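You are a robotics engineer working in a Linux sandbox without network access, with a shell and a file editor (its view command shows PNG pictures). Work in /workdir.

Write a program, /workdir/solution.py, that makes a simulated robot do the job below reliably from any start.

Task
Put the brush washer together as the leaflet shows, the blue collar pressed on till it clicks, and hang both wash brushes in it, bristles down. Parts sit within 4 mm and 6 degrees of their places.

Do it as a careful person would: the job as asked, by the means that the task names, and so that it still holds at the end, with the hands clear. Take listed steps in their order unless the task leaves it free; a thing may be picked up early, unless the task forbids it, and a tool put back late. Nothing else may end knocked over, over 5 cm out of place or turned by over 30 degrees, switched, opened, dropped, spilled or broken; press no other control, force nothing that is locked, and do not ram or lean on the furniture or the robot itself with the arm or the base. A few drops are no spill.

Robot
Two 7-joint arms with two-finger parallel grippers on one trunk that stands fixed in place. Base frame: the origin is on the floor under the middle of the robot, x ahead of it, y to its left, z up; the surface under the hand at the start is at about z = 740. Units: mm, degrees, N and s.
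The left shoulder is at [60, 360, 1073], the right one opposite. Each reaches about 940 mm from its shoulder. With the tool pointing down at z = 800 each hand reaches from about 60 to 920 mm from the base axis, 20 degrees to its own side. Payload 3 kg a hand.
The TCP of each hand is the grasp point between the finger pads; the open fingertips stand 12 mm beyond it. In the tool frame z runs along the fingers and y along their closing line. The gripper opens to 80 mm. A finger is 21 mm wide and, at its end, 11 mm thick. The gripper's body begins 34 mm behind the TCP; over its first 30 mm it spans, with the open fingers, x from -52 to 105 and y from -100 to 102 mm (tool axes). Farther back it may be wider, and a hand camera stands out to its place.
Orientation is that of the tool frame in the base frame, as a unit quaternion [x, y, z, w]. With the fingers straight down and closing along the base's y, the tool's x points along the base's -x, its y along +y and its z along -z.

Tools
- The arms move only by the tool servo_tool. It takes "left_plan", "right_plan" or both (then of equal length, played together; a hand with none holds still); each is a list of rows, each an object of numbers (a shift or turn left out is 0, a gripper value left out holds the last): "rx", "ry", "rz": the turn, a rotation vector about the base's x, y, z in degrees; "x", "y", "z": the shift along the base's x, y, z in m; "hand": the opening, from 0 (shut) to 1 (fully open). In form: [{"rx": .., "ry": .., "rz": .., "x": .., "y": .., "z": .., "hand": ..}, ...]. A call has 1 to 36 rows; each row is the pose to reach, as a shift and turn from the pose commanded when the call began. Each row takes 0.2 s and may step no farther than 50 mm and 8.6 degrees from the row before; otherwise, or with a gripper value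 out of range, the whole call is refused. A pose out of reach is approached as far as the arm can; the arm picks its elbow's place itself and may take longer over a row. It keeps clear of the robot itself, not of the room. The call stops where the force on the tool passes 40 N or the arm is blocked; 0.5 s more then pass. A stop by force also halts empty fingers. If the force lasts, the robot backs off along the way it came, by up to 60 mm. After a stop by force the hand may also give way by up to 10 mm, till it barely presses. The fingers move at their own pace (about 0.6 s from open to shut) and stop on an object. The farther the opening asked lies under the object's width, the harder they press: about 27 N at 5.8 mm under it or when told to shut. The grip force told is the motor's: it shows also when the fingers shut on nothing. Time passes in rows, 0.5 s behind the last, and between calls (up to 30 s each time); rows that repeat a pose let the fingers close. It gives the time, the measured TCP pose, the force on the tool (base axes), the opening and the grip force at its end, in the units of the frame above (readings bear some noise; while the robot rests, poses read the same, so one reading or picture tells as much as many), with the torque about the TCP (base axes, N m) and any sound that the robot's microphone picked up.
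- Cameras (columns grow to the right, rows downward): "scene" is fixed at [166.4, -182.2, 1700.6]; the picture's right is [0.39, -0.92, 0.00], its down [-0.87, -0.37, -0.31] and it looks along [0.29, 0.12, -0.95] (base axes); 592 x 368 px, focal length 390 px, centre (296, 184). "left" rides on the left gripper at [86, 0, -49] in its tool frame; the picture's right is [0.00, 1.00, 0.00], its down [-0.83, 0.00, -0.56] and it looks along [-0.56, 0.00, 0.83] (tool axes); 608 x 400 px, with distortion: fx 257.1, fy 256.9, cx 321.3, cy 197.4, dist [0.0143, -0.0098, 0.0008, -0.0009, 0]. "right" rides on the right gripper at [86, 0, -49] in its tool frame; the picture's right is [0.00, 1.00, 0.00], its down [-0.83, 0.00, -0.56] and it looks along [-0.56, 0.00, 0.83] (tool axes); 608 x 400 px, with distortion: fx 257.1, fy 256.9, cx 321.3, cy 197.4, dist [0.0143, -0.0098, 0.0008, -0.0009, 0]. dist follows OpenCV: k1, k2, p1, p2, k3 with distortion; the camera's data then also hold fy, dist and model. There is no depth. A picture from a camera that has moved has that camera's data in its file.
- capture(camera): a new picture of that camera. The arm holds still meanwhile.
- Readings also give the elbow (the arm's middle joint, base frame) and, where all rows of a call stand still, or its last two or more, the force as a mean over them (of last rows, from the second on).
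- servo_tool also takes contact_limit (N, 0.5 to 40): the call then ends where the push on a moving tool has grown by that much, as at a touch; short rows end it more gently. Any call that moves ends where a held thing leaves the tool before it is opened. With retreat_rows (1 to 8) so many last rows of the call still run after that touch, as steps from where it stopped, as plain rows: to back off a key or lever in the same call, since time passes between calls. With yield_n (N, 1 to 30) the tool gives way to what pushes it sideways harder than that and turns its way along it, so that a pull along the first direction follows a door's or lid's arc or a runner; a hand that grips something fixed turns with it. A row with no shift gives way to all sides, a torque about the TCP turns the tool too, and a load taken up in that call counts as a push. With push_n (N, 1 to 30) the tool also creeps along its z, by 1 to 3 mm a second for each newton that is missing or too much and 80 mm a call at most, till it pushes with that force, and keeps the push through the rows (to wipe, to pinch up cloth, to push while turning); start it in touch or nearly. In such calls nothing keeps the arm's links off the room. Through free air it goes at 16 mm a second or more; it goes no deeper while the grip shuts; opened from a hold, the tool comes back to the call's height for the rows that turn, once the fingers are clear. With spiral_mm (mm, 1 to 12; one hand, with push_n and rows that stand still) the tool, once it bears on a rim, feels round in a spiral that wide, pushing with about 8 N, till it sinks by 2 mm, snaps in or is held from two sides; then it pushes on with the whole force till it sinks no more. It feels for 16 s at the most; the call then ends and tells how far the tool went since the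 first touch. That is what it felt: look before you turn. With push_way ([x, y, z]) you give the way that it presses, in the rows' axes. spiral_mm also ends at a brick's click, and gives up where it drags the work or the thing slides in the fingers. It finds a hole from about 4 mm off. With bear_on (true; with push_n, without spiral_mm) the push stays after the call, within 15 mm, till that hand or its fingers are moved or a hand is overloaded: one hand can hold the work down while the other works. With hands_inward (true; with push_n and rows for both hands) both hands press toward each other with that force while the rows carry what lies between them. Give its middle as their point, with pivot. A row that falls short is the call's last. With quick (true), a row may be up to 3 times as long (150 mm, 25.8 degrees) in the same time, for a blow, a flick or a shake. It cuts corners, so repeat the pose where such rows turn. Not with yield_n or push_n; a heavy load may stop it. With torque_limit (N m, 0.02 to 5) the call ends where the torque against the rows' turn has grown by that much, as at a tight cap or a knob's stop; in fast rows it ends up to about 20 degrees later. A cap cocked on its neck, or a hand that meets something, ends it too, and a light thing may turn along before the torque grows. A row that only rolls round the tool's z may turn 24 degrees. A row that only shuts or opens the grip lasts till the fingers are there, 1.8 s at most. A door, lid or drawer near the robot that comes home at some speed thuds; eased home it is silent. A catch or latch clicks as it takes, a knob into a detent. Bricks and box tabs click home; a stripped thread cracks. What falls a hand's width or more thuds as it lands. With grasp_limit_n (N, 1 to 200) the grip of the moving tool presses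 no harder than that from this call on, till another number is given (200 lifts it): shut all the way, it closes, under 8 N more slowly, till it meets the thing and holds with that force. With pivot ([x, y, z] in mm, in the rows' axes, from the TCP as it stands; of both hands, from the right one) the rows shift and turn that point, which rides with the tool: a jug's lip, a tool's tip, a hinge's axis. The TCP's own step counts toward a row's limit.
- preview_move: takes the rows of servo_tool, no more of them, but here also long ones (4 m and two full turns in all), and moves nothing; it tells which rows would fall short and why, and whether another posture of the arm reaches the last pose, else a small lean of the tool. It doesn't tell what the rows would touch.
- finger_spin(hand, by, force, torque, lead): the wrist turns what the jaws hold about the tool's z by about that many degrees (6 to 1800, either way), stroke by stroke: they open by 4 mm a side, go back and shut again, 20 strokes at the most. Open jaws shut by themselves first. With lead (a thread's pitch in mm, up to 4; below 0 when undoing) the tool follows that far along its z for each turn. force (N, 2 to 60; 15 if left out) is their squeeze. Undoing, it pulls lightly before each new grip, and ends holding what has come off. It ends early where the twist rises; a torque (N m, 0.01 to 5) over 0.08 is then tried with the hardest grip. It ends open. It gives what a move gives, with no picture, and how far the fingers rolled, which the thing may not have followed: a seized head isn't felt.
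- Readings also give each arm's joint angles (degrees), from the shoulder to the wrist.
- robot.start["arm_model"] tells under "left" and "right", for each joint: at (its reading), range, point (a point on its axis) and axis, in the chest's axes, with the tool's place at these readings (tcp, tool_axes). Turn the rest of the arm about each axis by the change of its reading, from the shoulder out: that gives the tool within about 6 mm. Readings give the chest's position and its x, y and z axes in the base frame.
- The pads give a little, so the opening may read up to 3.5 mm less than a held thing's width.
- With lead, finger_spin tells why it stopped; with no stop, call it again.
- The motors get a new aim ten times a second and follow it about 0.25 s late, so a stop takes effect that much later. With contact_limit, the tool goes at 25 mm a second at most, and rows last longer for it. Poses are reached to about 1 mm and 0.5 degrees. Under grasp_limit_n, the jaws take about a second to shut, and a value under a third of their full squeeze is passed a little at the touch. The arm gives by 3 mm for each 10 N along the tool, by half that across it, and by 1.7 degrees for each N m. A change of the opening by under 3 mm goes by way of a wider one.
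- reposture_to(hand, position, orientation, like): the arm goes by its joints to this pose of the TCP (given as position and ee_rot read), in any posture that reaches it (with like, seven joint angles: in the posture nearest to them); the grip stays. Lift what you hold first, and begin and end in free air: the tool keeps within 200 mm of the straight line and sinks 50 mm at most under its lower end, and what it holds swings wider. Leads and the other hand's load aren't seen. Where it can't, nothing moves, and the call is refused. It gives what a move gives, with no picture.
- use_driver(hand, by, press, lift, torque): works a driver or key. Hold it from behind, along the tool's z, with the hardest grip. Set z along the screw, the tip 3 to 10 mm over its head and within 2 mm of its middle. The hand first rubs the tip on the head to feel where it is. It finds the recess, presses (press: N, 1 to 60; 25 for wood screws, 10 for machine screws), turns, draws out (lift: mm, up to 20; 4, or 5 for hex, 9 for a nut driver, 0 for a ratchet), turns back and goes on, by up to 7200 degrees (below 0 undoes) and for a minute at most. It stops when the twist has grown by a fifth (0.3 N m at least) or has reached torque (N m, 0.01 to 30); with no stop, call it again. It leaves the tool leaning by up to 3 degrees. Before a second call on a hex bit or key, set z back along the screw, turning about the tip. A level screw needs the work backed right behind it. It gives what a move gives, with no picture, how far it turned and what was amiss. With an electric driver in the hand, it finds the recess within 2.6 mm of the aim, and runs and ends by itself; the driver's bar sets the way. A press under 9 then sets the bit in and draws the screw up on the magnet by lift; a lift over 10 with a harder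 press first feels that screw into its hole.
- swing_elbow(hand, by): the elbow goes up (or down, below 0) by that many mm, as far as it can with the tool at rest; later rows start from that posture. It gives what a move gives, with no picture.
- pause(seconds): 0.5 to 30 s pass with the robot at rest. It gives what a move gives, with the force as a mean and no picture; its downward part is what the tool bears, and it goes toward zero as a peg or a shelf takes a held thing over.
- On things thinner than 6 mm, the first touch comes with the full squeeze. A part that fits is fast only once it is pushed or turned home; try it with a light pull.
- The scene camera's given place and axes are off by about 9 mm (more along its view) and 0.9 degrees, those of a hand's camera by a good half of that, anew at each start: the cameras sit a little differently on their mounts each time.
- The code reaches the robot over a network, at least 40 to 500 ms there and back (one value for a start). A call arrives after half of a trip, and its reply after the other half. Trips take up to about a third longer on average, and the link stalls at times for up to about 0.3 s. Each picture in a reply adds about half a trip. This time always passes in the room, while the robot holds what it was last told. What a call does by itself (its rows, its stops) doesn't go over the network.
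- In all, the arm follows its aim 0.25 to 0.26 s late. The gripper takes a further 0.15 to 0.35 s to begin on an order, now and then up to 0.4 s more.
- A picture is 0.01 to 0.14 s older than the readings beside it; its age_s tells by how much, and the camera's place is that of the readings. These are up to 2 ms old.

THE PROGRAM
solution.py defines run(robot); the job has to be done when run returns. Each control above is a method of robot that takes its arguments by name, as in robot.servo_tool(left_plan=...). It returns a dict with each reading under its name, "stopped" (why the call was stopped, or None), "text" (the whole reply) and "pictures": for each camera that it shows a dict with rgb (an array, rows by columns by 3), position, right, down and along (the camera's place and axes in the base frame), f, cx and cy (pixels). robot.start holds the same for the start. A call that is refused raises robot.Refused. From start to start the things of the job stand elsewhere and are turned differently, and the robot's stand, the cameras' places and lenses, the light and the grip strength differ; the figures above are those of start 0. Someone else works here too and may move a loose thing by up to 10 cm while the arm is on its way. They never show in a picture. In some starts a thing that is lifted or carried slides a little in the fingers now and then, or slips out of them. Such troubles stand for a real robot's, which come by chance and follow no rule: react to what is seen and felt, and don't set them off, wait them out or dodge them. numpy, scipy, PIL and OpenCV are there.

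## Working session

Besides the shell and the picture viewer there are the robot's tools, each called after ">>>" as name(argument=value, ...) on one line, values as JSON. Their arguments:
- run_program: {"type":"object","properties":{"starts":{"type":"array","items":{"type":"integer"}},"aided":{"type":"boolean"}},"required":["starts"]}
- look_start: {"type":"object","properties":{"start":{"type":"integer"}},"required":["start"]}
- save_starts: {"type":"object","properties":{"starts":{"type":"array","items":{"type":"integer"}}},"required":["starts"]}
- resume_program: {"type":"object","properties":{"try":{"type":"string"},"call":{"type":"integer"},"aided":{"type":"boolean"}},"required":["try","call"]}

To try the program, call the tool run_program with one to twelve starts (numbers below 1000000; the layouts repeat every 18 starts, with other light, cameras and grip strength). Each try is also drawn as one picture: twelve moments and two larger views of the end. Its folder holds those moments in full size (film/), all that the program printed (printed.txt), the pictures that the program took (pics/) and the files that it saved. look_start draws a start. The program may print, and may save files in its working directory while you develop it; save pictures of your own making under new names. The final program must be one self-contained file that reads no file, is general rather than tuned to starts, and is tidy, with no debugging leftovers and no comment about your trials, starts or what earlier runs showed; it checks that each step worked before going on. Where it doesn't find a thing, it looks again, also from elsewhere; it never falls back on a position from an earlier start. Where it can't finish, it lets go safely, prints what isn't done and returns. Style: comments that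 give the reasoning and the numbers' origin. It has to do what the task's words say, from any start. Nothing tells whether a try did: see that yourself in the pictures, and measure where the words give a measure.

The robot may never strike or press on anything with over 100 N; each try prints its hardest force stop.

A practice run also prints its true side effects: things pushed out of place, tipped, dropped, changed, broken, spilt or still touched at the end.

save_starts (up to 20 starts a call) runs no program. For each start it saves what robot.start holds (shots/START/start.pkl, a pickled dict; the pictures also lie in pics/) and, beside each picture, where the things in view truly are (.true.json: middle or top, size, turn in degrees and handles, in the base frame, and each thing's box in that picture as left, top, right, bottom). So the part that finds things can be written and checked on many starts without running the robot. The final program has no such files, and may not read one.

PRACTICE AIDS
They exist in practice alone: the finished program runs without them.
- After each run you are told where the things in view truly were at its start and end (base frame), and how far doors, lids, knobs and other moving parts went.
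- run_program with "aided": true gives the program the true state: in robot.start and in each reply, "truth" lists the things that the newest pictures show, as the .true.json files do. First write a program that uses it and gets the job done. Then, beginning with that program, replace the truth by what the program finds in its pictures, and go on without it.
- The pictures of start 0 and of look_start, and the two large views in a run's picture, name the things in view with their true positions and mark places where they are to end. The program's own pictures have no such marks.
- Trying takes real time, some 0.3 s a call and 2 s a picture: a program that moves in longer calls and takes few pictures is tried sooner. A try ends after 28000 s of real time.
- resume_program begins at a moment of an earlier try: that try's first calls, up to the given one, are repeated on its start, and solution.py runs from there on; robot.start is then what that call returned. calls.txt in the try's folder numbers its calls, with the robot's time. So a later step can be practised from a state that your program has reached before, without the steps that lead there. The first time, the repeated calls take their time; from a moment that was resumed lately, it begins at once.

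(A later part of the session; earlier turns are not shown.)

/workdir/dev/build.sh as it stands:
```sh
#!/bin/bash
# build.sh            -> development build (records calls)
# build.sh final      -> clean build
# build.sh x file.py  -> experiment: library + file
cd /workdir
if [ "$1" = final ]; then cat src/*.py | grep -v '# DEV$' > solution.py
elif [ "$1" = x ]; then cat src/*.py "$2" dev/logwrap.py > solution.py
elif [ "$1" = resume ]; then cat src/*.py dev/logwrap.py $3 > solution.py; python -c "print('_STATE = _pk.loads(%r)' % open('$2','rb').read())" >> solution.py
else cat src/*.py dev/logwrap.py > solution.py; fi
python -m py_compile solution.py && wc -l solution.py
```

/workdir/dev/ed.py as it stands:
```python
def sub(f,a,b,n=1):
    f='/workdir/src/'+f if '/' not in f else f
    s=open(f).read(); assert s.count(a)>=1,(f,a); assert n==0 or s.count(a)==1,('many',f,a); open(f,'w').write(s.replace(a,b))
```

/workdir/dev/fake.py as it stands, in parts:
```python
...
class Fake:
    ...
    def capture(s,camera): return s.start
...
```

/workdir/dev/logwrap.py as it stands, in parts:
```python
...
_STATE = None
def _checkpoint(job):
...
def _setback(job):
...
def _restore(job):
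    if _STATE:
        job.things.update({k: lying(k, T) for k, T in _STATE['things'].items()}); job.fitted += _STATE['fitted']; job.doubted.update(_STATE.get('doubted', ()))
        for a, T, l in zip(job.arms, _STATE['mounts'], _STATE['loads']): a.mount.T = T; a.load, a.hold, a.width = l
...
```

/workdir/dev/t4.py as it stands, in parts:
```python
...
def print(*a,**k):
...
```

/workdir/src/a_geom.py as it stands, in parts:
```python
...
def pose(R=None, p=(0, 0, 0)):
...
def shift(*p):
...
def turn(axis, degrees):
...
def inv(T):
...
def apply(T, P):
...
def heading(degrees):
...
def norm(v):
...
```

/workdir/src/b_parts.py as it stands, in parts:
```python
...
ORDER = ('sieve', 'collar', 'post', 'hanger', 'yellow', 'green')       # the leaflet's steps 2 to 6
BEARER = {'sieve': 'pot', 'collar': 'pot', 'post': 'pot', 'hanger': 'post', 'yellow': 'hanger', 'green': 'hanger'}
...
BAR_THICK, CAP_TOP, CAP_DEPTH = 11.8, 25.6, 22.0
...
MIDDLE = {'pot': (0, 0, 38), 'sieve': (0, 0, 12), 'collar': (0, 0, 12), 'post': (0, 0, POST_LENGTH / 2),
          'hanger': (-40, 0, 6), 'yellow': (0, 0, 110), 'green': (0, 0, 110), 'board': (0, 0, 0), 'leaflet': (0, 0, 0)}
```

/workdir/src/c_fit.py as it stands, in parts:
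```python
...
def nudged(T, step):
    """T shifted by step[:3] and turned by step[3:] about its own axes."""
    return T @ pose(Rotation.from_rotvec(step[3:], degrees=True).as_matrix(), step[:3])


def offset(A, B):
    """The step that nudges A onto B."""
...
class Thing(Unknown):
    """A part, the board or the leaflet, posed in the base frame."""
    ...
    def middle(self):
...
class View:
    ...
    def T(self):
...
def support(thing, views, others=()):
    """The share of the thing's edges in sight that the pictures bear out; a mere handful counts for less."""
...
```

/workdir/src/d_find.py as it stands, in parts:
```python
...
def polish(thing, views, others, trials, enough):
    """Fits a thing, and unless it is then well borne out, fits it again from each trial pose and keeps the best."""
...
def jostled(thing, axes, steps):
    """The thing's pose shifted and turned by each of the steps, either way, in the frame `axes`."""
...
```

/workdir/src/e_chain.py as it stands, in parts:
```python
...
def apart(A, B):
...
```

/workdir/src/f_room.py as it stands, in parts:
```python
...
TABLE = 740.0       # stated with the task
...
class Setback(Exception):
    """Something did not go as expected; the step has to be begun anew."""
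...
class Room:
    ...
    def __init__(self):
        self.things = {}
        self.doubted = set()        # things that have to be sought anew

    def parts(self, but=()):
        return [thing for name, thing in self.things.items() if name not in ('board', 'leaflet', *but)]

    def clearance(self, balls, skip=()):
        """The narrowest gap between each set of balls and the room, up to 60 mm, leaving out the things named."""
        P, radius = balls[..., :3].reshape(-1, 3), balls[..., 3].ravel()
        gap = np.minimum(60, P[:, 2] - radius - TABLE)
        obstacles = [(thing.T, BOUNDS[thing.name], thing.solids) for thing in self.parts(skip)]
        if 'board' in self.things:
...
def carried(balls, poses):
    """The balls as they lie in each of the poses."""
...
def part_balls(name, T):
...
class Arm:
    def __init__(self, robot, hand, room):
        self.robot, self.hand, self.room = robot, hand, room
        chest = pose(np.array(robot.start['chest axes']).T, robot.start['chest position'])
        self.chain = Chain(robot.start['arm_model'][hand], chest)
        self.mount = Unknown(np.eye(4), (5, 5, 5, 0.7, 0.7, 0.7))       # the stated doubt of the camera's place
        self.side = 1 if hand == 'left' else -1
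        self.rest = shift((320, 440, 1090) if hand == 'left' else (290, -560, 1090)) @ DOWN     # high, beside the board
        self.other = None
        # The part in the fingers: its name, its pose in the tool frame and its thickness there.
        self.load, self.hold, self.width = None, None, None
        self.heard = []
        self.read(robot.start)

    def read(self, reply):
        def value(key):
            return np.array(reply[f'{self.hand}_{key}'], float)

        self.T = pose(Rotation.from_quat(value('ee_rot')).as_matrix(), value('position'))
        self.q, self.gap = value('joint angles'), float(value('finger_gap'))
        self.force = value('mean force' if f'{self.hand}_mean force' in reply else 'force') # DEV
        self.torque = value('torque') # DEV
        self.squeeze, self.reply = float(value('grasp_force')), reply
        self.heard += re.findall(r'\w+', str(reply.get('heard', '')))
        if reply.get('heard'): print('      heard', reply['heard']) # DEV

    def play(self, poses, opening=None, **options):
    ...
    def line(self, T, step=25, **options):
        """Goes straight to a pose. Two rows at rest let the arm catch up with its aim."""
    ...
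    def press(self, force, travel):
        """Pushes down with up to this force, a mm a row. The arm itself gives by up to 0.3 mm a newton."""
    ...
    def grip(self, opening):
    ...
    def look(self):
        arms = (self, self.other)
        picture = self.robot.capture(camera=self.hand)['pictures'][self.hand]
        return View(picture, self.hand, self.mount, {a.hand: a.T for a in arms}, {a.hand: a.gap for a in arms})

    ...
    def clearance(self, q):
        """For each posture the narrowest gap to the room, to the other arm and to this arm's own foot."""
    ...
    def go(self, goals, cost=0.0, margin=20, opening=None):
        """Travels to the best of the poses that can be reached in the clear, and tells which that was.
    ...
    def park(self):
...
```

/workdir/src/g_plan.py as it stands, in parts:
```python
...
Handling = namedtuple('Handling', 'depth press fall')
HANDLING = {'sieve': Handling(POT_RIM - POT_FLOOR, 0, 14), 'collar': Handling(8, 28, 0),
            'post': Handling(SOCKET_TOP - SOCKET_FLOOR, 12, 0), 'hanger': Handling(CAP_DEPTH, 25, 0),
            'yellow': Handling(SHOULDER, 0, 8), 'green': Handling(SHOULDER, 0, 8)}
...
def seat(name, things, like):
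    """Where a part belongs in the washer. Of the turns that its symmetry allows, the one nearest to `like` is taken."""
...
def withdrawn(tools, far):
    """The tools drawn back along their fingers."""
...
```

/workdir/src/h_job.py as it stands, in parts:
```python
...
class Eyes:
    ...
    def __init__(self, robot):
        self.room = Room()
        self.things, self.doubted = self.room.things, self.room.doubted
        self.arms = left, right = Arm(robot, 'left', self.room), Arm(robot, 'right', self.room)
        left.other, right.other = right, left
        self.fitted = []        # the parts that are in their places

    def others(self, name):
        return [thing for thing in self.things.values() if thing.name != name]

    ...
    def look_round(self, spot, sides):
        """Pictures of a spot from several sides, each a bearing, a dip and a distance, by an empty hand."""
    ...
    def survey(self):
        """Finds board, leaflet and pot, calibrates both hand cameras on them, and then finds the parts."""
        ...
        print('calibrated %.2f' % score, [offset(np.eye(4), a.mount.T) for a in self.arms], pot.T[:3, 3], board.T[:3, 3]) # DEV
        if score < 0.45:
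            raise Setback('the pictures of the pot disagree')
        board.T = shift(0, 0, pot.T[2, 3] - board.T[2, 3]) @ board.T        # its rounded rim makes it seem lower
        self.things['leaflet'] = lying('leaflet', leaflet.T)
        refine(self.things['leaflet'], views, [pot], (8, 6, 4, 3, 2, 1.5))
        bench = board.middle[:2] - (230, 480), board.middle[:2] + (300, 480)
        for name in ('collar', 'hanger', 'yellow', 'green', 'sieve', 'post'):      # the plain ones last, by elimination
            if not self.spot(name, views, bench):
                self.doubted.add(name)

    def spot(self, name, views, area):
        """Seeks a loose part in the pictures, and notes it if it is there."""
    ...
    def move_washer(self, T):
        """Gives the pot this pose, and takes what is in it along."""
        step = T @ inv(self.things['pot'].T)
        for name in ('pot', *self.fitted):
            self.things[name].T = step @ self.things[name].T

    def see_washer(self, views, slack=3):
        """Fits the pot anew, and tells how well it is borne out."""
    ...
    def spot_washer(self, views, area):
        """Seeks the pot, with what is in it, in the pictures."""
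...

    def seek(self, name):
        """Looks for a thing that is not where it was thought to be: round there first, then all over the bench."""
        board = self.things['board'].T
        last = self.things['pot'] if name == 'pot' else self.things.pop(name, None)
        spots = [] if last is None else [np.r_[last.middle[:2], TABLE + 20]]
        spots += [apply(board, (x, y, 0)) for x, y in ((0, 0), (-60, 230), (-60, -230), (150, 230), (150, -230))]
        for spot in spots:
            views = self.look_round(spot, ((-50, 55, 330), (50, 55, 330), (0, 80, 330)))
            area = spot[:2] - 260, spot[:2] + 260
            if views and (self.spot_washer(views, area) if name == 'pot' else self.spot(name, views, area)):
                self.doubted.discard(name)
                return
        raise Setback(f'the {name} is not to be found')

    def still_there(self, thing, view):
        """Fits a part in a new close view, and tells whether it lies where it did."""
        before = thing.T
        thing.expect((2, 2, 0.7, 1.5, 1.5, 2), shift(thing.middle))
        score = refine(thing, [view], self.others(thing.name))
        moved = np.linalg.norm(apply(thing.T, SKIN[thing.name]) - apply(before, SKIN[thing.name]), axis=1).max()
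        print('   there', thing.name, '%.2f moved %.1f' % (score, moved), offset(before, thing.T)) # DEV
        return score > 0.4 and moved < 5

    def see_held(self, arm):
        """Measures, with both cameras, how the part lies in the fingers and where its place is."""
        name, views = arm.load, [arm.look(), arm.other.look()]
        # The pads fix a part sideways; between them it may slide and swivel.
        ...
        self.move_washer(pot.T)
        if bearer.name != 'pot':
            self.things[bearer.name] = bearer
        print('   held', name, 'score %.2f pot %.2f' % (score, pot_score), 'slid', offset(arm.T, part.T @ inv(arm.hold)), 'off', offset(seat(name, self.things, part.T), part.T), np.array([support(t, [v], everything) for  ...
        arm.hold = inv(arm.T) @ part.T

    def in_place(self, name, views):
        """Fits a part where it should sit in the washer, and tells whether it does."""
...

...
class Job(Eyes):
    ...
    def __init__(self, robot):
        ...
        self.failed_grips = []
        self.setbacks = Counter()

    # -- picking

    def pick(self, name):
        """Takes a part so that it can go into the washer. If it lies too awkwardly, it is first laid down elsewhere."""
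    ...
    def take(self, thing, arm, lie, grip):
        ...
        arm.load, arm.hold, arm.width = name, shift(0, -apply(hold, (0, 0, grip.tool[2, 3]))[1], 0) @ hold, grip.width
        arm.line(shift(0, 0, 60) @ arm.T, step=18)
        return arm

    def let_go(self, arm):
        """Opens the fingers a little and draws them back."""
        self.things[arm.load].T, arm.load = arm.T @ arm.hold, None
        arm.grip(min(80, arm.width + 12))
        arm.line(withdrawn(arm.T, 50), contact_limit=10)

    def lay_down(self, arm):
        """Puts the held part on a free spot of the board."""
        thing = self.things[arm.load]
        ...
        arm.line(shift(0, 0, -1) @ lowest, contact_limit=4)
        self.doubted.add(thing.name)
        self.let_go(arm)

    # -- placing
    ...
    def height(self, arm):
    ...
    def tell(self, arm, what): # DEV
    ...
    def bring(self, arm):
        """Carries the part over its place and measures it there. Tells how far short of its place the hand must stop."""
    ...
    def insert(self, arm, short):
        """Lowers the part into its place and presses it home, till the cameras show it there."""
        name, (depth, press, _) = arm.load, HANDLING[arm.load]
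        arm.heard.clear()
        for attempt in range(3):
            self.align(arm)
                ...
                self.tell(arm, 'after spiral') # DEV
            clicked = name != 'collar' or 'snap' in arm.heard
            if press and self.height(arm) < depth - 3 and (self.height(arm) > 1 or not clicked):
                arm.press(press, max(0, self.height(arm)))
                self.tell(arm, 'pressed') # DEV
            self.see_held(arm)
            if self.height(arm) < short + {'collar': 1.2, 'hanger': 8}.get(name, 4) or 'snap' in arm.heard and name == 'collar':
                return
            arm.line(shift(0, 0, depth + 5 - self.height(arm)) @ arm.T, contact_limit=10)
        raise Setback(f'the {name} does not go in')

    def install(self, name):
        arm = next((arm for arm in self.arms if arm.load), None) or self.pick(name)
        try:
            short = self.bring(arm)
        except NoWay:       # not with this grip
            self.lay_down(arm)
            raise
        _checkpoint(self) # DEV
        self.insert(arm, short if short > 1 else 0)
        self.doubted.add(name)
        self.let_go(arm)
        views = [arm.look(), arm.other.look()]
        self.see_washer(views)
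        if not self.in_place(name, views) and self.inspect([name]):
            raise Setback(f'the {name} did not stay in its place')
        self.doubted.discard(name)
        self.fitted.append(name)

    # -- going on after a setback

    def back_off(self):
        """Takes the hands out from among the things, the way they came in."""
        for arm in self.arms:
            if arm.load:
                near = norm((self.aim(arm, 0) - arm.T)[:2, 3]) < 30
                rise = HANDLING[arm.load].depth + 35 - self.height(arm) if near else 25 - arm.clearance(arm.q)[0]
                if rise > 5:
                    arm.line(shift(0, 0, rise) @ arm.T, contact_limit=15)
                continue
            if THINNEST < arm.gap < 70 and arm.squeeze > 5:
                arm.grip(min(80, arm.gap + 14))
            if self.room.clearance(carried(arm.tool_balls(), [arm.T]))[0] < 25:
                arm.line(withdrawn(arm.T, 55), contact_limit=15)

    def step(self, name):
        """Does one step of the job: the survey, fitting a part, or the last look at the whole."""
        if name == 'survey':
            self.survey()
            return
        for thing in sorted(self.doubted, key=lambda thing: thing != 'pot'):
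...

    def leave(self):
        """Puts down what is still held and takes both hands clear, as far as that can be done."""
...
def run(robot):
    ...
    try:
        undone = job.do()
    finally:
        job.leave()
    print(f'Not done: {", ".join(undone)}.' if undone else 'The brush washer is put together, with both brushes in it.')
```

View /workdir/runs/014_start8/film.png

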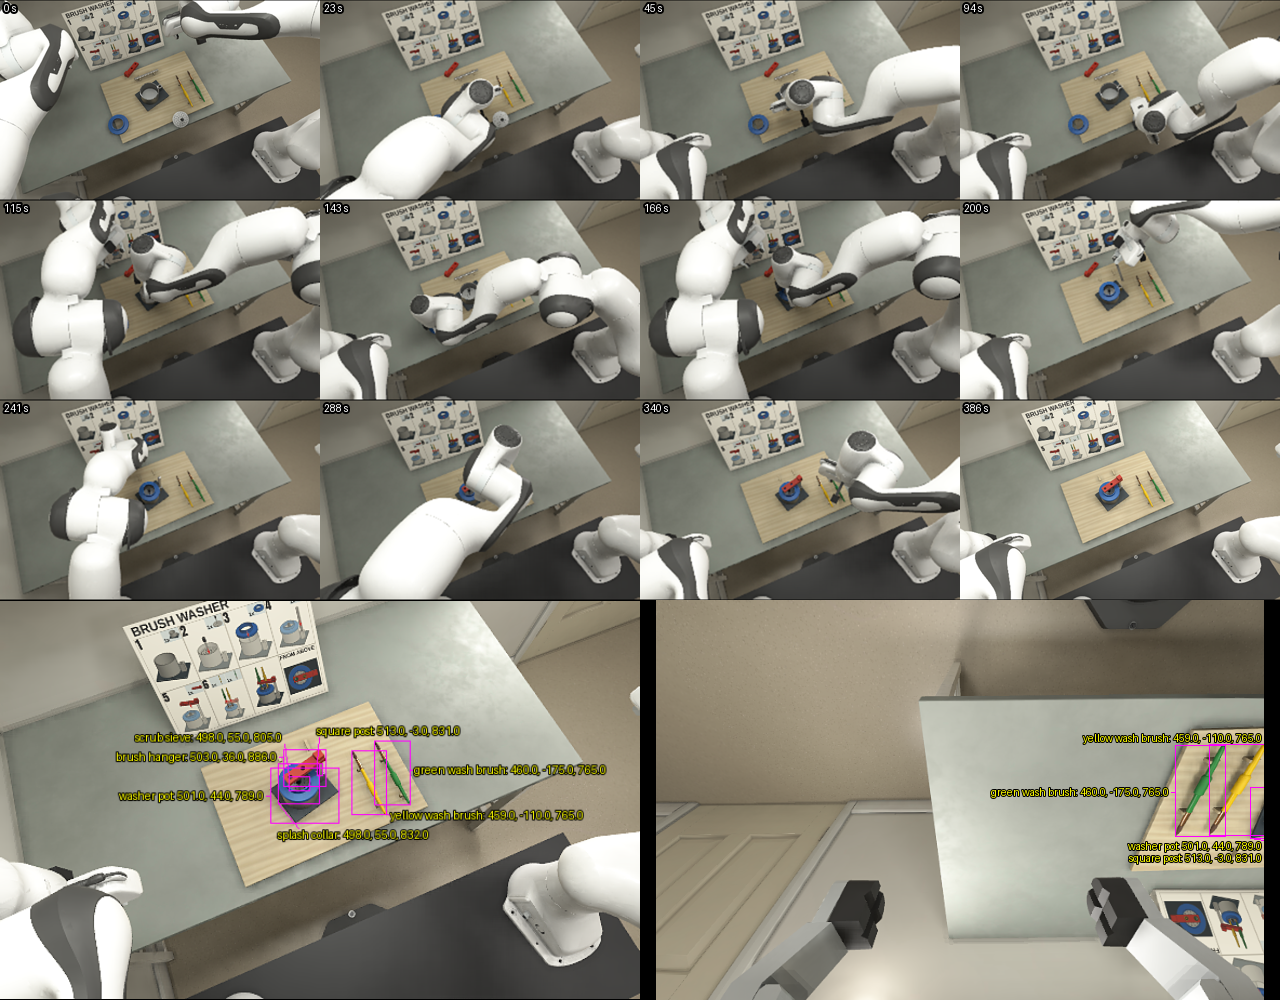

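```bash
cd /workdir/dev; cat > e1.py <<'EOF'
from ed import sub
sub('h_job.py', """        step = T @ inv(self.things['pot'].T)
        for name in ('pot', *self.fitted):
            self.things[name].T = step @ self.things[name].T
""", """        step, self.things['pot'].T = T @ inv(self.things['pot'].T), T
        for name in self.fitted:
            self.things[name].T = step @ self.things[name].T
""")
sub('c_fit.py', """    return T @ pose(Rotation.from_rotvec(step[3:], degrees=True).as_matrix(), step[:3])
""", """    R = Rotation.from_matrix(T[:3, :3]) * Rotation.from_rotvec(step[3:], degrees=True)      # sheds rounding errors
    return pose(R.as_matrix(), apply(T, step[:3]))
""")
sub('g_plan.py', "Handling(CAP_DEPTH, 25, 0)", "Handling(CAP_DEPTH, 12, 0)")
# sounds
sub('f_room.py', """        self.doubted = set()        # things that have to be sought anew
""", """        self.doubted = set()        # things that have to be sought anew
        self.latched = False        # whether the collar's catch holds

    def listen(self, reply):
        \"\"\"The collar snaps as its catch takes, and pops as it lets go.\"\"\"
        if reply.get('heard'): print('      heard', reply['heard']) # DEV
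        for sound in re.findall('snap|pop', str(reply.get('heard'))):
            self.latched = sound == 'snap'
        return reply
""")
sub('f_room.py', "        self.heard = []\n", "")
sub('f_room.py', """        self.squeeze, self.reply = float(value('grasp_force')), reply
        self.heard += re.findall(r'\\w+', str(reply.get('heard', '')))
        if reply.get('heard'): print('      heard', reply['heard']) # DEV
""", """        self.squeeze, self.reply = float(value('grasp_force')), self.room.listen(reply)
""")
sub('f_room.py', "self.robot.capture(camera=self.hand)['pictures'][self.hand]", "self.room.listen(self.robot.capture(camera=self.hand))['pictures'][self.hand]")
sub('h_job.py', "        arm.heard.clear()\n", "")
sub('h_job.py', """            clicked = name != 'collar' or 'snap' in arm.heard
            if press and self.height(arm) < depth - 3 and (self.height(arm) > 1 or not clicked):
                arm.press(press, max(0, self.height(arm)))
                self.tell(arm, 'pressed') # DEV
            self.see_held(arm)
            if self.height(arm) < short + {'collar': 1.2, 'hanger': 8}.get(name, 4) or 'snap' in arm.heard and name == 'collar':
                return
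""", """            unlatched = name == 'collar' and not self.room.latched
            if press and self.height(arm) < depth - 3 and (self.height(arm) > 1 or unlatched):
                arm.press(press, max(0, self.height(arm)))
                self.tell(arm, 'pressed') # DEV
            self.see_held(arm)
            if name == 'collar':        # pressed right down it has latched, even if the click was missed
                self.room.latched |= self.height(arm) < 1
                if self.room.latched:
                    return
            elif self.height(arm) < short + 3.5:
                return
""")
sub('h_job.py', """        if bearer.name != 'pot':
            self.things[bearer.name] = bearer
""", """        if bearer.name != 'pot':
            if support(bearer, views, everything) < 0.35:
                self.unfit(bearer.name)
                raise Setback(f'the {bearer.name} is not in its place')
            self.things[bearer.name] = bearer
""")
sub('h_job.py', """    def others(self, name):
""", """    def unfit(self, name):
        \"\"\"Notes that a part may have left its place, and with it what it bears.\"\"\"
        self.doubted.add(name)
        self.fitted.remove(name)
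        for borne in [part for part in self.fitted if BEARER[part] == name]:
            self.unfit(borne)

    def others(self, name):
""")
EOF
python e1.py; grep -n "def inspect" -A12 ../src/h_job.py
```

```text
196:    def inspect(self, names):
197-        """Looks at the washer afresh from three sides, and tells which of these parts are not in their places."""
198-        spot = apply(self.things['pot'].T, (0, 0, 90))
199-        views = self.look_round(spot, ((-65, 35, 270), (65, 35, 270), (0, 60, 270)))
200-        if not views or self.see_washer(views) < 0.4:
201-            self.doubted.add('pot')
202-            raise Setback('the pot is not where it was')
203-        return [name for name in names if not self.in_place(name, views)]
204-
205-
206-# -------------------------------------------------------------------- the job
207-
208-class Job(Eyes):
```

```bash
cd /workdir/dev; cat > e2.py <<'EOF'
from ed import sub
import re
s=open('/workdir/src/h_job.py').read()
def cut(a,b,new):
    global s
    i=s.index(a); j=s.index(b,i); s=s[:i]+new+s[j:]
cut("    def seek(self, name):","    def still_there(", '''    def view_washer(self):
        """Pictures of the washer from three sides, with the pot fitted to them."""
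        views = self.look_round(apply(self.things['pot'].T, (0, 0, 90)), ((-65, 35, 270), (65, 35, 270), (0, 60, 270)))
        if not views or self.see_washer(views) < 0.4:
            self.doubted.add('pot')
            raise Setback('the pot is not where it was')
        return views

    def spot_on_washer(self, name, views):
        """Seeks a part in its place or caught above it, upright or askew, and notes it if it is there."""
        home, depth = seat(name, self.things, self.things[name].T), HANDLING[name].depth
        mouth = shift(home[:3, 3] + depth * Z)
        tips = [np.eye(4)] + [turn(heading(way), tip) for tip in (7, 16) for way in range(0, 360, 60)]
        trials = [mouth @ tip @ inv(mouth) @ shift(0, 0, up) @ home for tip in tips for up in np.arange(0, depth + 6, 8)]
        part = Thing(name, home, (8, 8, depth, 15, 15, 15))
        score = polish(part, views, self.room.parts(), trials, 0.6)
        print('   on washer', name, '%.2f' % score, offset(home, part.T)) # DEV
        if score > 0.45:
            self.things[name] = part
        return score > 0.45

    def seek(self, name):
        """Looks for a thing that is not where it was thought to be: round there first, then all over the bench."""
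        board, last = self.things['board'].T, self.things.get(name)
        if last and name != 'pot':
            if norm((last.middle - self.things['pot'].middle)[:2]) < 90 and BEARER[name] in ('pot', *self.fitted):
                self.things[name] = Thing(name, seat(name, self.things, last.T))
                if self.spot_on_washer(name, self.view_washer()):
                    self.doubted.discard(name)
                    return
            del self.things[name]
        spots = [np.r_[last.middle[:2], TABLE + 20]] if last else []
        spots += [apply(board, (x, y, 0)) for x, y in ((0, 0), (-60, 230), (-60, -230), (150, 230), (150, -230))]
        for spot in spots:
            views = self.look_round(spot, ((-50, 55, 330), (50, 55, 330), (0, 80, 330)))
            area = spot[:2] - 260, spot[:2] + 260
            if views and (self.spot_washer(views, area) if name == 'pot' else self.spot(name, views, area)):
                self.doubted.discard(name)
                return
        raise Setback(f'the {name} is not to be found')

''')
cut("    def in_place(self, name, views):","# -------------------------------------------------------------------- the job", '''    def seated(self, name):
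        """Whether a part, as last seen, sits in its place. The task allows 4 mm and 6 degrees."""
        part = self.things[name]
        place = seat(name, self.things, part.T)
        print('   seated', name, offset(place, part.T), 'in pot', offset(self.things['pot'].T, part.T)[:3]) # DEV
        return (norm(part.middle - apply(place, MIDDLE[name])) < 3.5 and apart(part.T, place)[1] < 5.5
                and (name != 'collar' or self.room.latched))

    def in_place(self, name, views):
        """Fits a part where it should sit in the washer, and tells whether it does."""
        start = seat(name, self.things, self.things[name].T)
        part = Thing(name, start, (2, 2, 3, 3, 3, 3), shift(apply(start, MIDDLE[name])))
        score = polish(part, views, self.room.parts(), jostled(part, shift(part.middle), [
            (0, 0, 3, 0, 0, 0), (0, 0, 0, 4, 0, 0), (0, 0, 0, 0, 4, 0)]), 0.6)
        print('   in place', name, '%.2f' % score) # DEV
        if score > 0.4:
            self.things[name] = part
        return score > 0.4 and self.seated(name)


''')
cut("        arm.line(shift(0, 0, 60) @ arm.T, step=18)\n        return arm","    def let_go(", '''        gripped, tools = arm.T, [shift(0, 0, up) @ arm.T for up in range(60, 200, 20)]
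        free = self.room.clearance(carried(part_balls(name, arm.hold), tools), skip=[name]) > 12
        if arm.line(tools[free.argmax()], contact_limit=10):
            arm.line(gripped, contact_limit=5)
            self.failed_grips.append(tool)
            self.let_go(arm)
            raise Setback(f'the {name} is caught on something')
        return arm

''')
cut("    def let_go(","    def lay_down(", '''    def let_go(self, arm):
        """Opens the fingers a little and draws them back. Where the part then lies remains to be seen."""
        self.doubted.add(arm.load)
        self.things[arm.load].T, arm.load = arm.T @ arm.hold, None
        arm.grip(min(80, arm.width + 12))
        arm.line(withdrawn(arm.T, 50), contact_limit=10)

''')
s=s.replace("        self.doubted.add(thing.name)\n        self.let_go(arm)\n","        self.let_go(arm)\n")
cut("    def install(self, name):","    # -- going on after a setback", '''    def install(self, name):
        """Fits one part, from wherever it is."""
        if name in self.doubted:
            self.seek(name)
            if self.seated(name):       # it was there already, or has fallen into its place
                self.fitted.append(name)
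                return
        for arm in self.arms:
            if arm.load not in (None, name):
                self.lay_down(arm)
        arm = next((arm for arm in self.arms if arm.load), None) or self.pick(name)
        try:
            short = self.bring(arm)
        except NoWay:       # not with this grip
            self.lay_down(arm)
            raise
        _checkpoint(self) # DEV
        self.insert(arm, short if short > 1 else 0)
        self.let_go(arm)
        views = [arm.look(), arm.other.look()]
        self.see_washer(views)
        if not self.in_place(name, views):
            raise Setback(f'the {name} is not seen in its place')
        self.doubted.discard(name)
        self.fitted.append(name)

    def last_look(self):
        """Checks the whole washer once more."""
        for arm in self.arms:
            arm.park()
        views = self.view_washer()
        amiss = [name for name in ORDER if not self.in_place(name, views)]
        for name in amiss[::-1]:
            self.unfit(name)
        if amiss:
            raise Setback(f'not seen in place: {", ".join(amiss)}')
        self.checked = True

''')
cut("    def step(self, name):","    def leave(", '''    def undone(self):
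        """The steps that are left, in their order."""
        if 'collar' in self.fitted and not self.room.latched:
            self.unfit('collar')
        return (['survey'] * (not self.surveyed) + [name for name in ORDER if name not in self.fitted]
                + ['last look'] * (not self.checked))

    def do(self):
        """Takes the next step till none is left, or till one has failed too often."""
        stumbled = False
        while (steps := self.undone()) and self.setbacks[steps[0]] < self.TRIES:
            step = steps[0]
            try:
                if stumbled:
                    self.back_off()
                _checkpoint(self) # DEV
                if step == 'survey':
                    self.survey()
                    continue
                if 'pot' in self.doubted:
                    self.seek('pot')
                self.install(step) if step in ORDER else self.last_look()
                stumbled = False
            except Setback as setback:
                print(f'{step}: {setback}')
                _setback(self) # DEV
                self.setbacks[step] += 1
                stumbled = True

''')
s=s.replace("""        undone = job.do()
    finally:
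        job.leave()
""","""        job.do()
    finally:
        job.leave()
    undone = job.undone()
""")
s=s.replace("""        self.setbacks = Counter()
""","""        self.setbacks = Counter()
        self.checked = False
""")
s=s.replace("""        self.fitted = []        # the parts that are in their places
""","""        self.surveyed = False
        self.fitted = []        # the parts that are in their places
""")
s=s.replace("""            if not self.spot(name, views, bench):
                self.doubted.add(name)
""","""            if not self.spot(name, views, bench):
                self.doubted.add(name)
        self.surveyed = True
""")
open('/workdir/src/h_job.py','w').write(s)
sub('/workdir/dev/logwrap.py',"job.fitted += _STATE['fitted'];","job.fitted += _STATE['fitted']; job.surveyed = True; job.room.latched = 'collar' in job.fitted;")
EOF
python e2.py; cd ..; dev/build.sh
```

```text
1842 solution.py
```

>>> run_program(starts=[0,3])

```text
start 0: the program ran to its end; ended at 479 s after 199 calls; force stops 0; side effects: none; picture: runs/015_start0/film.png
truly, at the start (base frame, mm): washer pot middle [480.0, -82.0, 789.0], turned 158.0 degrees; scrub sieve middle [403.0, 193.0, 783.0], turned -23.0 degrees; square post middle [595.0, -62.0, 764.0], turned 101.0 degrees; brush hanger middle [627.0, -254.0, 764.0], turned -46.0 degrees; green wash brush middle [435.0, -262.0, 765.0], turned -90.0 degrees; yellow wash brush middle [435.0, -197.0, 765.0], turned -90.0 degrees; splash collar middle [566.0, 155.0, 763.0], turned -107.0 degrees; brush washer board middle [485.0, -66.0, 753.0], turned -90.0 degrees; brush washer leaflet middle [832.0, -85.0, 873.0], turned -85.0 degrees
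truly, at the end (base frame, mm): washer pot middle [480.0, -83.0, 789.0], turned 158.0 degrees; scrub sieve middle [490.0, -87.0, 805.0], turned -20.0 degrees; square post middle [434.0, -65.0, 831.0], turned -112.0 degrees; brush hanger middle [472.0, -81.0, 886.0], turned 158.0 degrees; green wash brush middle [507.0, -96.0, 878.0], turned -35.0 degrees; yellow wash brush middle [476.0, -81.0, 879.0], turned -123.0 degrees; splash collar middle [490.0, -88.0, 832.0], turned -157.0 degrees
8 -0.  ] in pot [18.18 -0.72 34.12]
-- call 166 clock 379.4 cpu 114 ['sieve', 'collar', 'post', 'hanger', 'yellow']
   plan green left cost 6.3 grip at [ -3.5   0.  121. ] along [ 0.84  0.   -0.54] x [-0.54  0.   -0.84]
   there green 0.79 moved 1.1 [-0.57  0.82  0.57  0.07  0.22 -0.  ]
   there green 0.79 moved 0.8 [ 0.71 -0.2   0.08 -0.04 -0.49  0.  ]
   gap 13.3 miss [-0.27 -0.01 -0.08  0.21  0.56  0.03] [0.19 1.8  0.44]
   watcher cost 1.6 [   0.   -278.16  112.38] own [-0.95 -0.31 -0.  ] [  12.8   -9.3  -11.8  142.2   40.7   54.  -115.3]
   held green score 0.77 pot 0.62 slid [ 1.04  0.52 -0.11 -0.14  0.06 -0.04] off [ -1.39  -0.88 136.22  -0.03   0.08   0.  ] [0.77 0.74 0.51 0.76]
-- call 177 clock 417.5 cpu 131 ['sieve', 'collar', 'post', 'hanger', 'yellow']
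   held green score 0.80 pot 0.63 slid [ 0.14  0.18  0.33 -0.03  0.09 -0.03] off [  0.35  -0.08 106.08  -0.06   0.07   0.  ] [0.78 0.79 0.66 0.72]
   hover h 102.4 off [ 0.16  0.62  0.   -0.06  0.07  0.  ] F [-0.1  -0.23 -0.16] tq [0.02 0.   0.02] gap 13.3 {}
   lowered h -1.8 off [-0.47 -0.96  0.   -0.06  0.07  0.  ] F [ 0.04 -0.19  2.17] tq [-0.01  0.06  0.01] gap 13.3 {}
   held green score 0.61 pot 0.57 slid [ 2.66  0.36  1.62 -0.06 -0.19 -0.07] off [ 0.36 -0.64 -2.26 -0.09 -0.12 -0.  ] [0.62 0.52 0.66 0.77]
   in place green 0.80
   seated green [ 3.4  -0.14  2.49 -1.17 -1.21 -0.01] in pot [-15.17   0.93  33.27]
-- call 188 clock 440.7 cpu 133 ['sieve', 'collar', 'post', 'hanger', 'yellow', 'green']
      follow right [-32. -16.  75. 134.   8.  50.  83.] [ 31.  -4.  14. 134. -10.  50.  96.] (1.053749029124556, 0.24888979739586733) None
      follow right [ 39. -23. -20. 161.  16.  26. -59.] [ 14. -21.   7. 159.  34.  31. -72.] (1.5398255044632139, 0.3491656998185806) None
   in place sieve 0.52
   seated sieve [-0.43 -1.21 -1.02 -2.3   0.98  0.02] in pot [-0.23  1.26 10.48]
   in place collar 0.73
   seated collar [ 0.13  0.16 -1.17 -0.22 -0.22 -0.  ] in pot [-0.19 -0.07 67.13]
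   in place post 0.69
   seated post [-0.64 -0.34 -0.    0.17  0.57 -0.01] in pot [60.66  0.64 13.5 ]
   in place hanger 0.75
   seated hanger [-0.09  0.7   0.01 -0.03 -1.62 -0.02] in pot [ 60.26   0.27 122.51]
   in place yellow 0.81
   seated yellow [-0.67 -2.59  0.3  -1.66 -0.18 -0.  ] in pot [18.37 -0.91 33.94]
   in place green 0.83
   seated green [ 2.61 -0.82  0.58 -1.09 -1.32 -0.01] in pot [-15.51   1.24  33.16]
The brush washer is put together, with both brushes in it.
calls 200 pictures 83 real 748 cpu 140

start 3: the program ran to its end; ended at 431 s after 180 calls; force stops 0; side effects: none; picture: runs/015_start3/film.png
truly, at the start (base frame, mm): washer pot middle [657.0, 103.0, 789.0], turned 98.0 degrees; scrub sieve middle [493.0, 206.0, 789.0], turned -163.0 degrees; square post middle [764.0, 120.0, 764.0], turned 101.0 degrees; brush hanger middle [605.0, -189.0, 753.0], turned -28.0 degrees; green wash brush middle [601.0, -78.0, 765.0], turned -91.0 degrees; yellow wash brush middle [603.0, -13.0, 765.0], turned -91.0 degrees; splash collar middle [789.0, 361.0, 760.0], turned -77.0 degrees; brush washer board middle [654.0, 117.0, 753.0], turned -91.0 degrees
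truly, at the end (base frame, mm): washer pot middle [657.0, 103.0, 789.0], turned 98.0 degrees; scrub sieve middle [658.0, 91.0, 805.0], turned -128.0 degrees; square post middle [650.0, 152.0, 831.0], turned -82.0 degrees; brush hanger middle [656.0, 111.0, 886.0], turned 98.0 degrees; green wash brush middle [661.0, 75.0, 878.0], turned 173.0 degrees; yellow wash brush middle [657.0, 108.0, 879.0], turned 171.0 degrees; splash collar middle [659.0, 92.0, 832.0], turned -100.0 degrees
21. ] along [ 0.84  0.   -0.54] x [-0.54  0.   -0.84]
      follow right [ 66.  36. -41. 123. -97.  -4. -46.] [  21.   27.    6.  126. -102.   17.  -55.] (1.0833078875278788, 0.4427132708382598) None
   there green 0.74 moved 0.7 [-0.51  0.33 -0.43  0.04  0.2  -0.  ]
   there green 0.74 moved 0.8 [-0.02 -0.05 -0.17 -0.   -0.24  0.  ]
   gap 13.3 miss [-0.3  -0.23 -0.16  0.04  0.33  0.11] [-0.19  1.71  0.12]
   watcher cost 1.3 [-278.16    0.    112.38] own [-0.14  0.99 -0.  ] [ 12.6  -9.2  21.8 146.6 -48.8  20.5  78.2]
   held green score 0.70 pot 0.66 slid [ 0.5   0.34 -0.17 -0.18 -0.34  0.11] off [  0.84   2.16 138.9    0.12  -0.4    0.  ] [0.77 0.63 0.52 0.79]
-- call 159 clock 383.3 cpu 141 ['sieve', 'collar', 'post', 'hanger', 'yellow']
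   held green score 0.76 pot 0.64 slid [-0.2  -0.09 -0.53  0.04  0.05 -0.02] off [ -0.     0.54 105.51   0.15   0.46  -0.  ] [0.78 0.72 0.8  0.78]
   hover h 102.6 off [-0.23 -0.92  0.    0.07 -0.23  0.  ] F [-0.15  0.26 -0.4 ] tq [-0.01 -0.01 -0.01] gap 13.3 {}
   lowered h 0.7 off [ 0.52  1.    0.   -0.16  0.19  0.  ] F [ 1.1 -0.8 -0.2] tq [-0.01 -0.01 -0.02] gap 13.3 {'stopped in row 8 (right hand)': "the force on the tool changed by as much as was asked; the commanded pose now lies on the row's line, as far along as the tool got"}
   held green score 0.65 pot 0.66 slid [ 0.13  0.05  0.46  0.03  0.09 -0.06] off [ 0.37 -0.12  0.31 -0.22  0.28  0.  ] [0.69 0.6  0.85 0.74]
   in place green 0.81
   seated green [ 3.47  0.19  0.34  0.15 -1.89  0.  ] in pot [-14.27   0.04  33.61]
-- call 170 clock 383.3 cpu 143 ['sieve', 'collar', 'post', 'hanger', 'yellow', 'green']
      follow left [ 54.   7. -41. 129.  37.  37. -79.] [ 11.   6.   3. 130.  29.  35. -74.] (2.8366159175783676, 0.3218581023399176) None
   in place sieve 0.65
   seated sieve [-1.3  -0.33  1.06  0.11  0.17 -0.  ] in pot [-0.93  0.96 12.56]
   in place collar 0.78
   seated collar [ 0.02  0.24 -0.27 -0.19  0.22  0.  ] in pot [ 0.2  -0.13 68.03]
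   in place post 0.73
   seated post [-0.11 -0.16  0.    0.03 -0.28 -0.  ] in pot [60.89 -0.16 13.5 ]
   in place hanger 0.75
   seated hanger [ 0.06  0.25  0.67  0.66 -1.5   0.09] in pot [ 60.41   0.03 123.17]
   in place yellow 0.77
   seated yellow [ 3.79  0.48  0.08  0.38 -1.77  0.01] in pot [19.85  0.31 34.37]
   in place green 0.80
   seated green [ 3.3  -0.38  0.18 -0.01 -1.66 -0.  ] in pot [-14.62  -0.63  33.42]
The brush washer is put together, with both brushes in it.
calls 181 pictures 77 real 646 cpu 149
```

View /workdir/runs/015_start3/film.png

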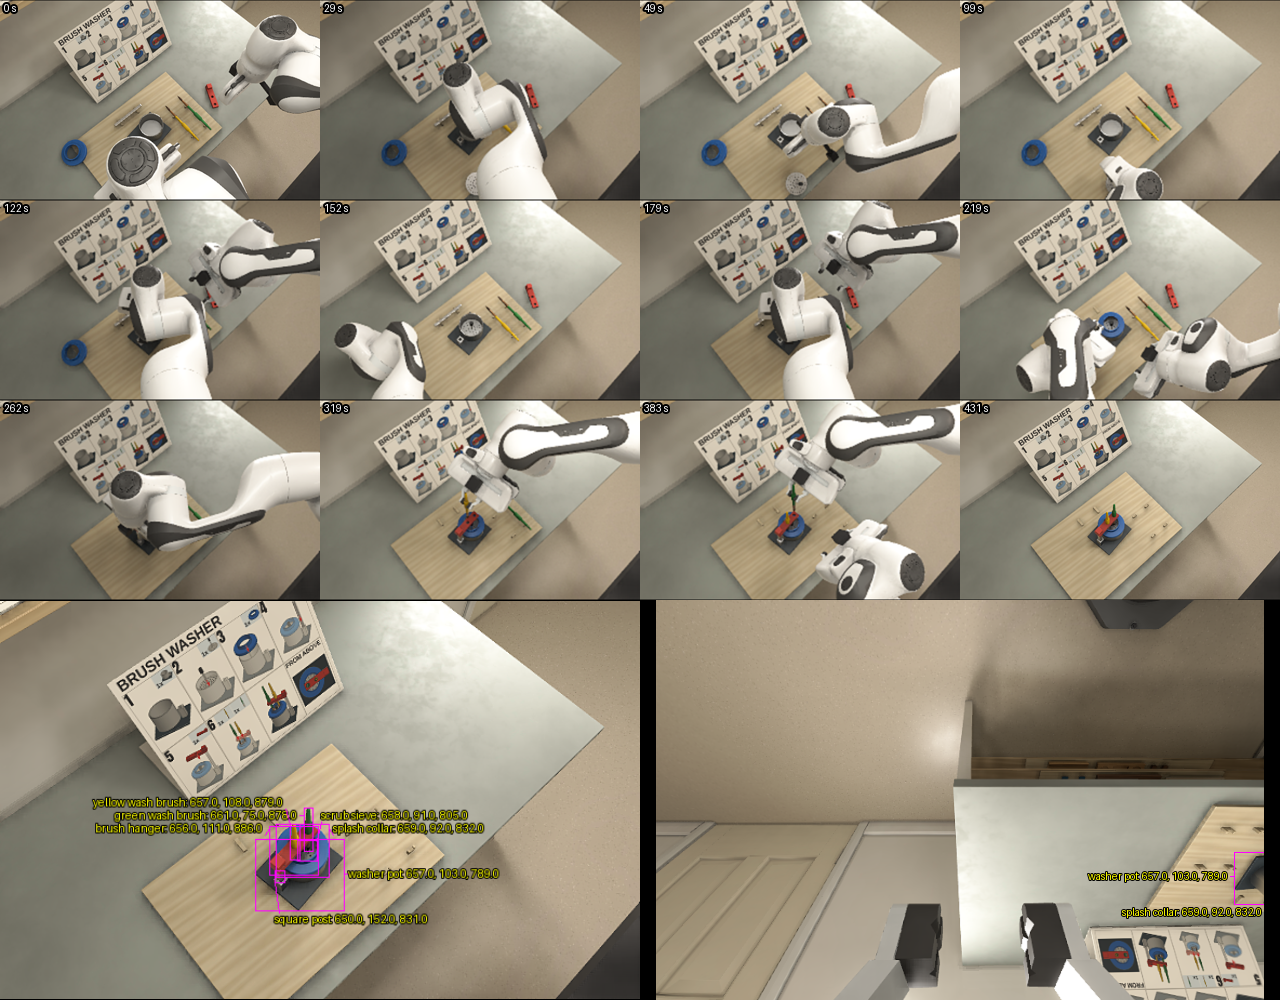

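```bash
cd /workdir; grep -v "^      follow" runs/015_start0/printed.txt | cut -c1-200 | sed -n 28,95p
```

```text
   gap 56.2 miss [-0.49 -1.33 -0.77  0.11 -0.08 -0.32] [-0.11  0.19  0.06]
   watcher cost 2.8 [ -71.99 -268.68  112.38] own [ 0.62 -0.78 -0.  ] [ 20.    0.4 -23.1 142.3  47.8  64.5 -83.2]
   held collar score 0.79 pot 0.71 slid [-0.18 -0.04  0.02  0.16 -0.21  0.01] off [ 0.57 -0.82 48.02 -0.2  -0.07 -0.  ] [0.8  0.79 0.76 0.67]
-- call 61 clock 157.7 cpu 73 ['sieve']
   held collar score 0.80 pot 0.69 slid [-0.54 -0.28 -0.06 -0.07  0.08 -0.  ] off [ 0.76 -0.11 15.29 -0.13  0.01  0.  ] [0.8  0.81 0.74 0.63]
   hover h 11.3 off [-0.54  0.01  0.   -0.13  0.01  0.  ] F [-0.01  0.12 -0.32] tq [ 0.   -0.02 -0.02] gap 56.2 {}
      heard snap
   lowered h 0.3 off [-0.03  0.21  0.    0.02 -0.04  0.  ] F [-1.   0.8 -0.8] tq [-0.08  0.04 -0.03] gap 56.2 {'heard': 'snap', 'stopped in row 4 (left hand)': "the force on the tool changed by as muc
   held collar score 0.79 pot 0.65 slid [ 0.14  0.04  0.2   0.15 -0.14  0.01] off [-0.14  0.15  0.08 -0.13 -0.18 -0.  ] [0.83 0.8  0.71 0.6 ]
   in place collar 0.76
   seated collar [ 0.2   0.02 -0.3  -0.21 -0.38 -0.  ] in pot [-0.19  0.08 68.  ]
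-- call 72 clock 176.5 cpu 75 ['sieve', 'collar']
   plan post left cost 5.3 grip at [  5.  -0. 120.] along [-0.84  0.   -0.54] x [ 0.54 -0.   -0.84]
   there post 0.69 moved 1.7 [-0.57  0.37 -1.52  0.15  0.27  0.  ]
   there post 0.63 moved 0.6 [-0.54  0.3   0.15  0.25  0.26  0.  ]
   gap 9.1 miss [ 0.22 -0.37 -0.63  0.14  0.24  0.15] [0.07 0.07 0.  ]
   watcher cost 2.5 [  59.99 -223.9    93.65] own [-0.37 -0.93 -0.  ] [  23.8    2.8  -10.3  144.9   50.8   46.1 -132. ]
   held post score 0.73 pot 0.63 slid [-0.8   0.47 -1.   -0.14  0.06  0.2 ] off [ 0.19  0.28 75.45 -0.2  -0.41  0.26] [0.82 0.64 0.   0.6 ]
-- call 85 clock 206.8 cpu 84 ['sieve', 'collar']
   held post score 0.75 pot 0.60 slid [ 0.72  0.13  0.37 -0.05  0.21  0.03] off [-0.13 -0.44 38.89 -0.14  0.03 -0.25] [0.8  0.66 0.   0.6 ]
   hover h 37.9 off [-0.14 -0.65 -0.   -0.14  0.03 -0.25] F [ 0.2   0.04 -0.54] tq [-0.03  0.    0.02] gap 9.1 {}
   lowered h 32.7 off [-0.05 -0.58 -0.   -0.18  0.05 -0.12] F [-0.4  0.4  0.3] tq [0.   0.   0.01] gap 9.1 {'stopped in row 2 (left hand)': "the force on the tool changed by as much as was asked; the 
   held post score 0.73 pot 0.62 slid [ 0.14 -0.42  0.06  0.04 -0.13 -0.1 ] off [ 1.05  0.57 40.14 -0.06  0.07  0.3 ] [0.81 0.69 0.   0.61]
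   held post score 0.73 pot 0.59 slid [ 0.28  0.11 -0.15 -0.03 -0.02  0.02] off [ 0.52  0.19 37.37  0.27 -0.16 -0.07] [0.83 0.66 0.   0.59]
   hover h 37.3 off [ 0.13 -0.47 -0.   -0.07  0.07 -0.1 ] F [-0.03  0.32 -0.51] tq [-0.01  0.01  0.02] gap 9.1 {}
   lowered h 32.4 off [-0.63 -0.49 -0.   -0.02  0.15 -0.13] F [-0.8 -0.3  0.2] tq [-0.01  0.01 -0.01] gap 9.1 {'stopped in row 2 (left hand)': "the force on the tool changed by as much as was asked; t
   spiral h -2.1 off [ 0.1   1.32  0.   -0.45  0.39  0.54] F [0.34 0.08 5.52] tq [ 0.01 -0.02 -0.03] gap 9.1 {'the left tool went since the first touch': [-1.9, 1.8, -34.4], 'stopped in row 3 (left ha
   after spiral h -2.1 off [-0.01  1.06  0.   -0.45  0.39  0.54] F [ 0.  -0.4  1.6] tq [-0.02  0.02  0.  ] gap 9.1 {}
   held post score 0.69 pot 0.57 slid [ 0.72  0.41 -0.62 -0.06 -0.75  0.07] off [-0.96 -0.07 -2.25 -0.54  1.15  0.42] [0.82 0.54 0.62 0.53]
   in place post 0.69
   seated post [-0.02 -0.03 -1.18  0.02  0.57  0.02] in pot [60.97  0.02 12.32]
-- call 107 clock 249.2 cpu 87 ['sieve', 'collar', 'post']
   plan hanger right cost 2.0 grip at [ 0.  0. 25.] along [ 0.  0. -1.] x [-1.  0.  0.]
   there hanger 0.85 moved 0.6 [-0.02  0.58  0.21  0.13  0.01  0.  ]
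   there hanger 0.71 moved 0.9 [-0.16  0.33  0.41 -0.66 -0.25  0.02]
   gap 18.6 miss [-0.31 -1.11  0.66 -0.58  0.6   0.11] [0.18 0.12 0.11]
   watcher cost 3.7 [268.68  71.99 112.38] own [-0.93  0.36 -0.  ] [  24.4   31.3   -4.3   87.5   42.7   85.3 -184.7]
   held hanger score 0.83 pot 0.66 slid [1.65 0.37 0.37 0.16 0.38 0.31] off [-1.61 -1.64 61.8   0.72  0.21 -0.01] [0.71 0.88 0.   0.79]
-- call 123 clock 295.5 cpu 95 ['sieve', 'collar', 'post']
   held hanger score 0.83 pot 0.64 slid [ 0.22  0.06  0.02 -0.33 -0.11 -0.07] off [-1.41 -0.91 28.28  0.33  0.05  0.14] [0.72 0.87 0.   0.82]
   held hanger score 0.82 pot 0.65 slid [-0.04 -0.07 -0.05 -0.09  0.01  0.01] off [-0.08  0.25 24.93 -0.31  0.14  0.2 ] [0.7  0.88 0.   0.81]
   hover h 24.8 off [-0.01  0.44  0.    0.12 -0.24  0.2 ] F [ 0.11 -0.17 -0.06] tq [ 0.01 -0.02  0.01] gap 18.6 {}
   lowered h 23.6 off [-0.2  -0.4  -0.    0.12 -0.24  0.2 ] F [ 0.3 -0.9  1.5] tq [ 0.01  0.   -0.02] gap 18.6 {'stopped in row 2 (right hand)': "the force on the tool changed by as much as was asked;
   held hanger score 0.83 pot 0.67 slid [-0.14  0.06  0.06  0.08  0.06 -0.01] off [-0.21  0.05 28.62  0.01  0.16 -0.06] [0.72 0.88 0.   0.8 ]
   hover h 24.2 off [ 0.14  0.05  0.    0.01  0.16 -0.06] F [ 0.06 -0.09 -0.37] tq [ 0.01 -0.01 -0.01] gap 18.6 {}
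   lowered h 1.7 off [-0.05 -0.67 -0.   -0.01  0.27 -0.06] F [0.8 0.3 0.6] tq [-0.02 -0.03 -0.03] gap 18.6 {'stopped in row 5 (right hand)': "the force on the tool changed by as much as was asked; the
   pressed h 1.2 off [-0.1  -1.49 -0.   -0.14  0.36 -0.06] F [ 0.  -1.3  1.5] tq [ 0.02  0.02 -0.02] gap 18.6 {'stopped in row 6 (right hand)': "the force on the tool changed by as much as was asked; 
   held hanger score 0.83 pot 0.62 slid [-0.08  0.06 -0.31 -0.17  0.12  0.03] off [-0.75 -0.78  1.54 -0.37  0.24 -0.09] [0.73 0.85 0.   0.77]
   in place hanger 0.81
   seated hanger [-2.58 -0.21  1.74 -0.   -1.46  0.24] in pot [ 60.23   0.14 123.43]
-- call 143 clock 295.5 cpu 98 ['sieve', 'collar', 'post', 'hanger']
   plan yellow left cost 4.9 grip at [ -3.5   0.  121. ] along [ 0.84  0.   -0.54] x [-0.54  0.   -0.84]
   there yellow 0.79 moved 1.1 [-0.64  0.37  0.81  0.02  0.18  0.  ]
   there yellow 0.79 moved 0.8 [ 0.64 -0.17 -0.2   0.05 -0.41  0.  ]
   gap 13.2 miss [-0.99 -0.48  0.32  0.03  0.22  0.06] [0.2  1.51 0.07]
   watcher cost 1.4 [ 196.69 -196.69  112.38] own [-0.53 -0.85 -0.  ] [  -1.5   19.     9.5  103.2   23.5   80.5 -135.8]
   held yellow score 0.78 pot 0.51 slid [ 0.41  0.44  0.26 -0.04  0.07 -0.11] off [ -0.7   -0.69 138.28  -0.36  -0.    -0.  ] [0.79 0.73 0.   0.69]
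-- call 155 clock 355.2 cpu 112 ['sieve', 'collar', 'post', 'hanger']
   held yellow score 0.75 pot 0.55 slid [-0.05  0.2  -0.06 -0.02  0.01 -0.04] off [ -0.12   0.11 106.41   0.1    0.04  -0.  ] [0.78 0.68 0.33 0.68]
   hover h 103.1 off [-0.06  0.38  0.    0.1   0.04 -0.  ] F [ 0.11  0.05 -0.19] tq [ 0.01  0.03 -0.03] gap 13.2 {}
   lowered h -0.4 off [-0.05 -0.56  0.    0.02  0.08 -0.  ] F [-1.8  0.4  1.6] tq [ 0.01  0.05 -0.03] gap 13.2 {'stopped in row 8 (left hand)': "the force on the tool changed by as much as was asked; 
   held yellow score 0.66 pot 0.51 slid [ 0.27 -0.36  0.1  -0.   -0.25  0.14] off [ 0.38 -1.06  0.52  0.14 -0.16  0.  ] [0.69 0.55 0.64 0.71]
   in place yellow 0.73
   seated yellow [-0.25 -2.83  0.65 -1.51 -0.18 -0.  ] in pot [18.18 -0.72 34.12]
-- call 166 clock 379.4 cpu 114 ['sieve', 'collar', 'post', 'hanger', 'yellow']
   plan green left cost 6.3 grip at [ -3.5   0.  121. ] along [ 0.84  0.   -0.54] x [-0.54  0.   -0.84]
   there green 0.79 moved 1.1 [-0.57  0.82  0.57  0.07  0.22 -0.  ]
   there green 0.79 moved 0.8 [ 0.71 -0.2   0.08 -0.04 -0.49  0.  ]
```

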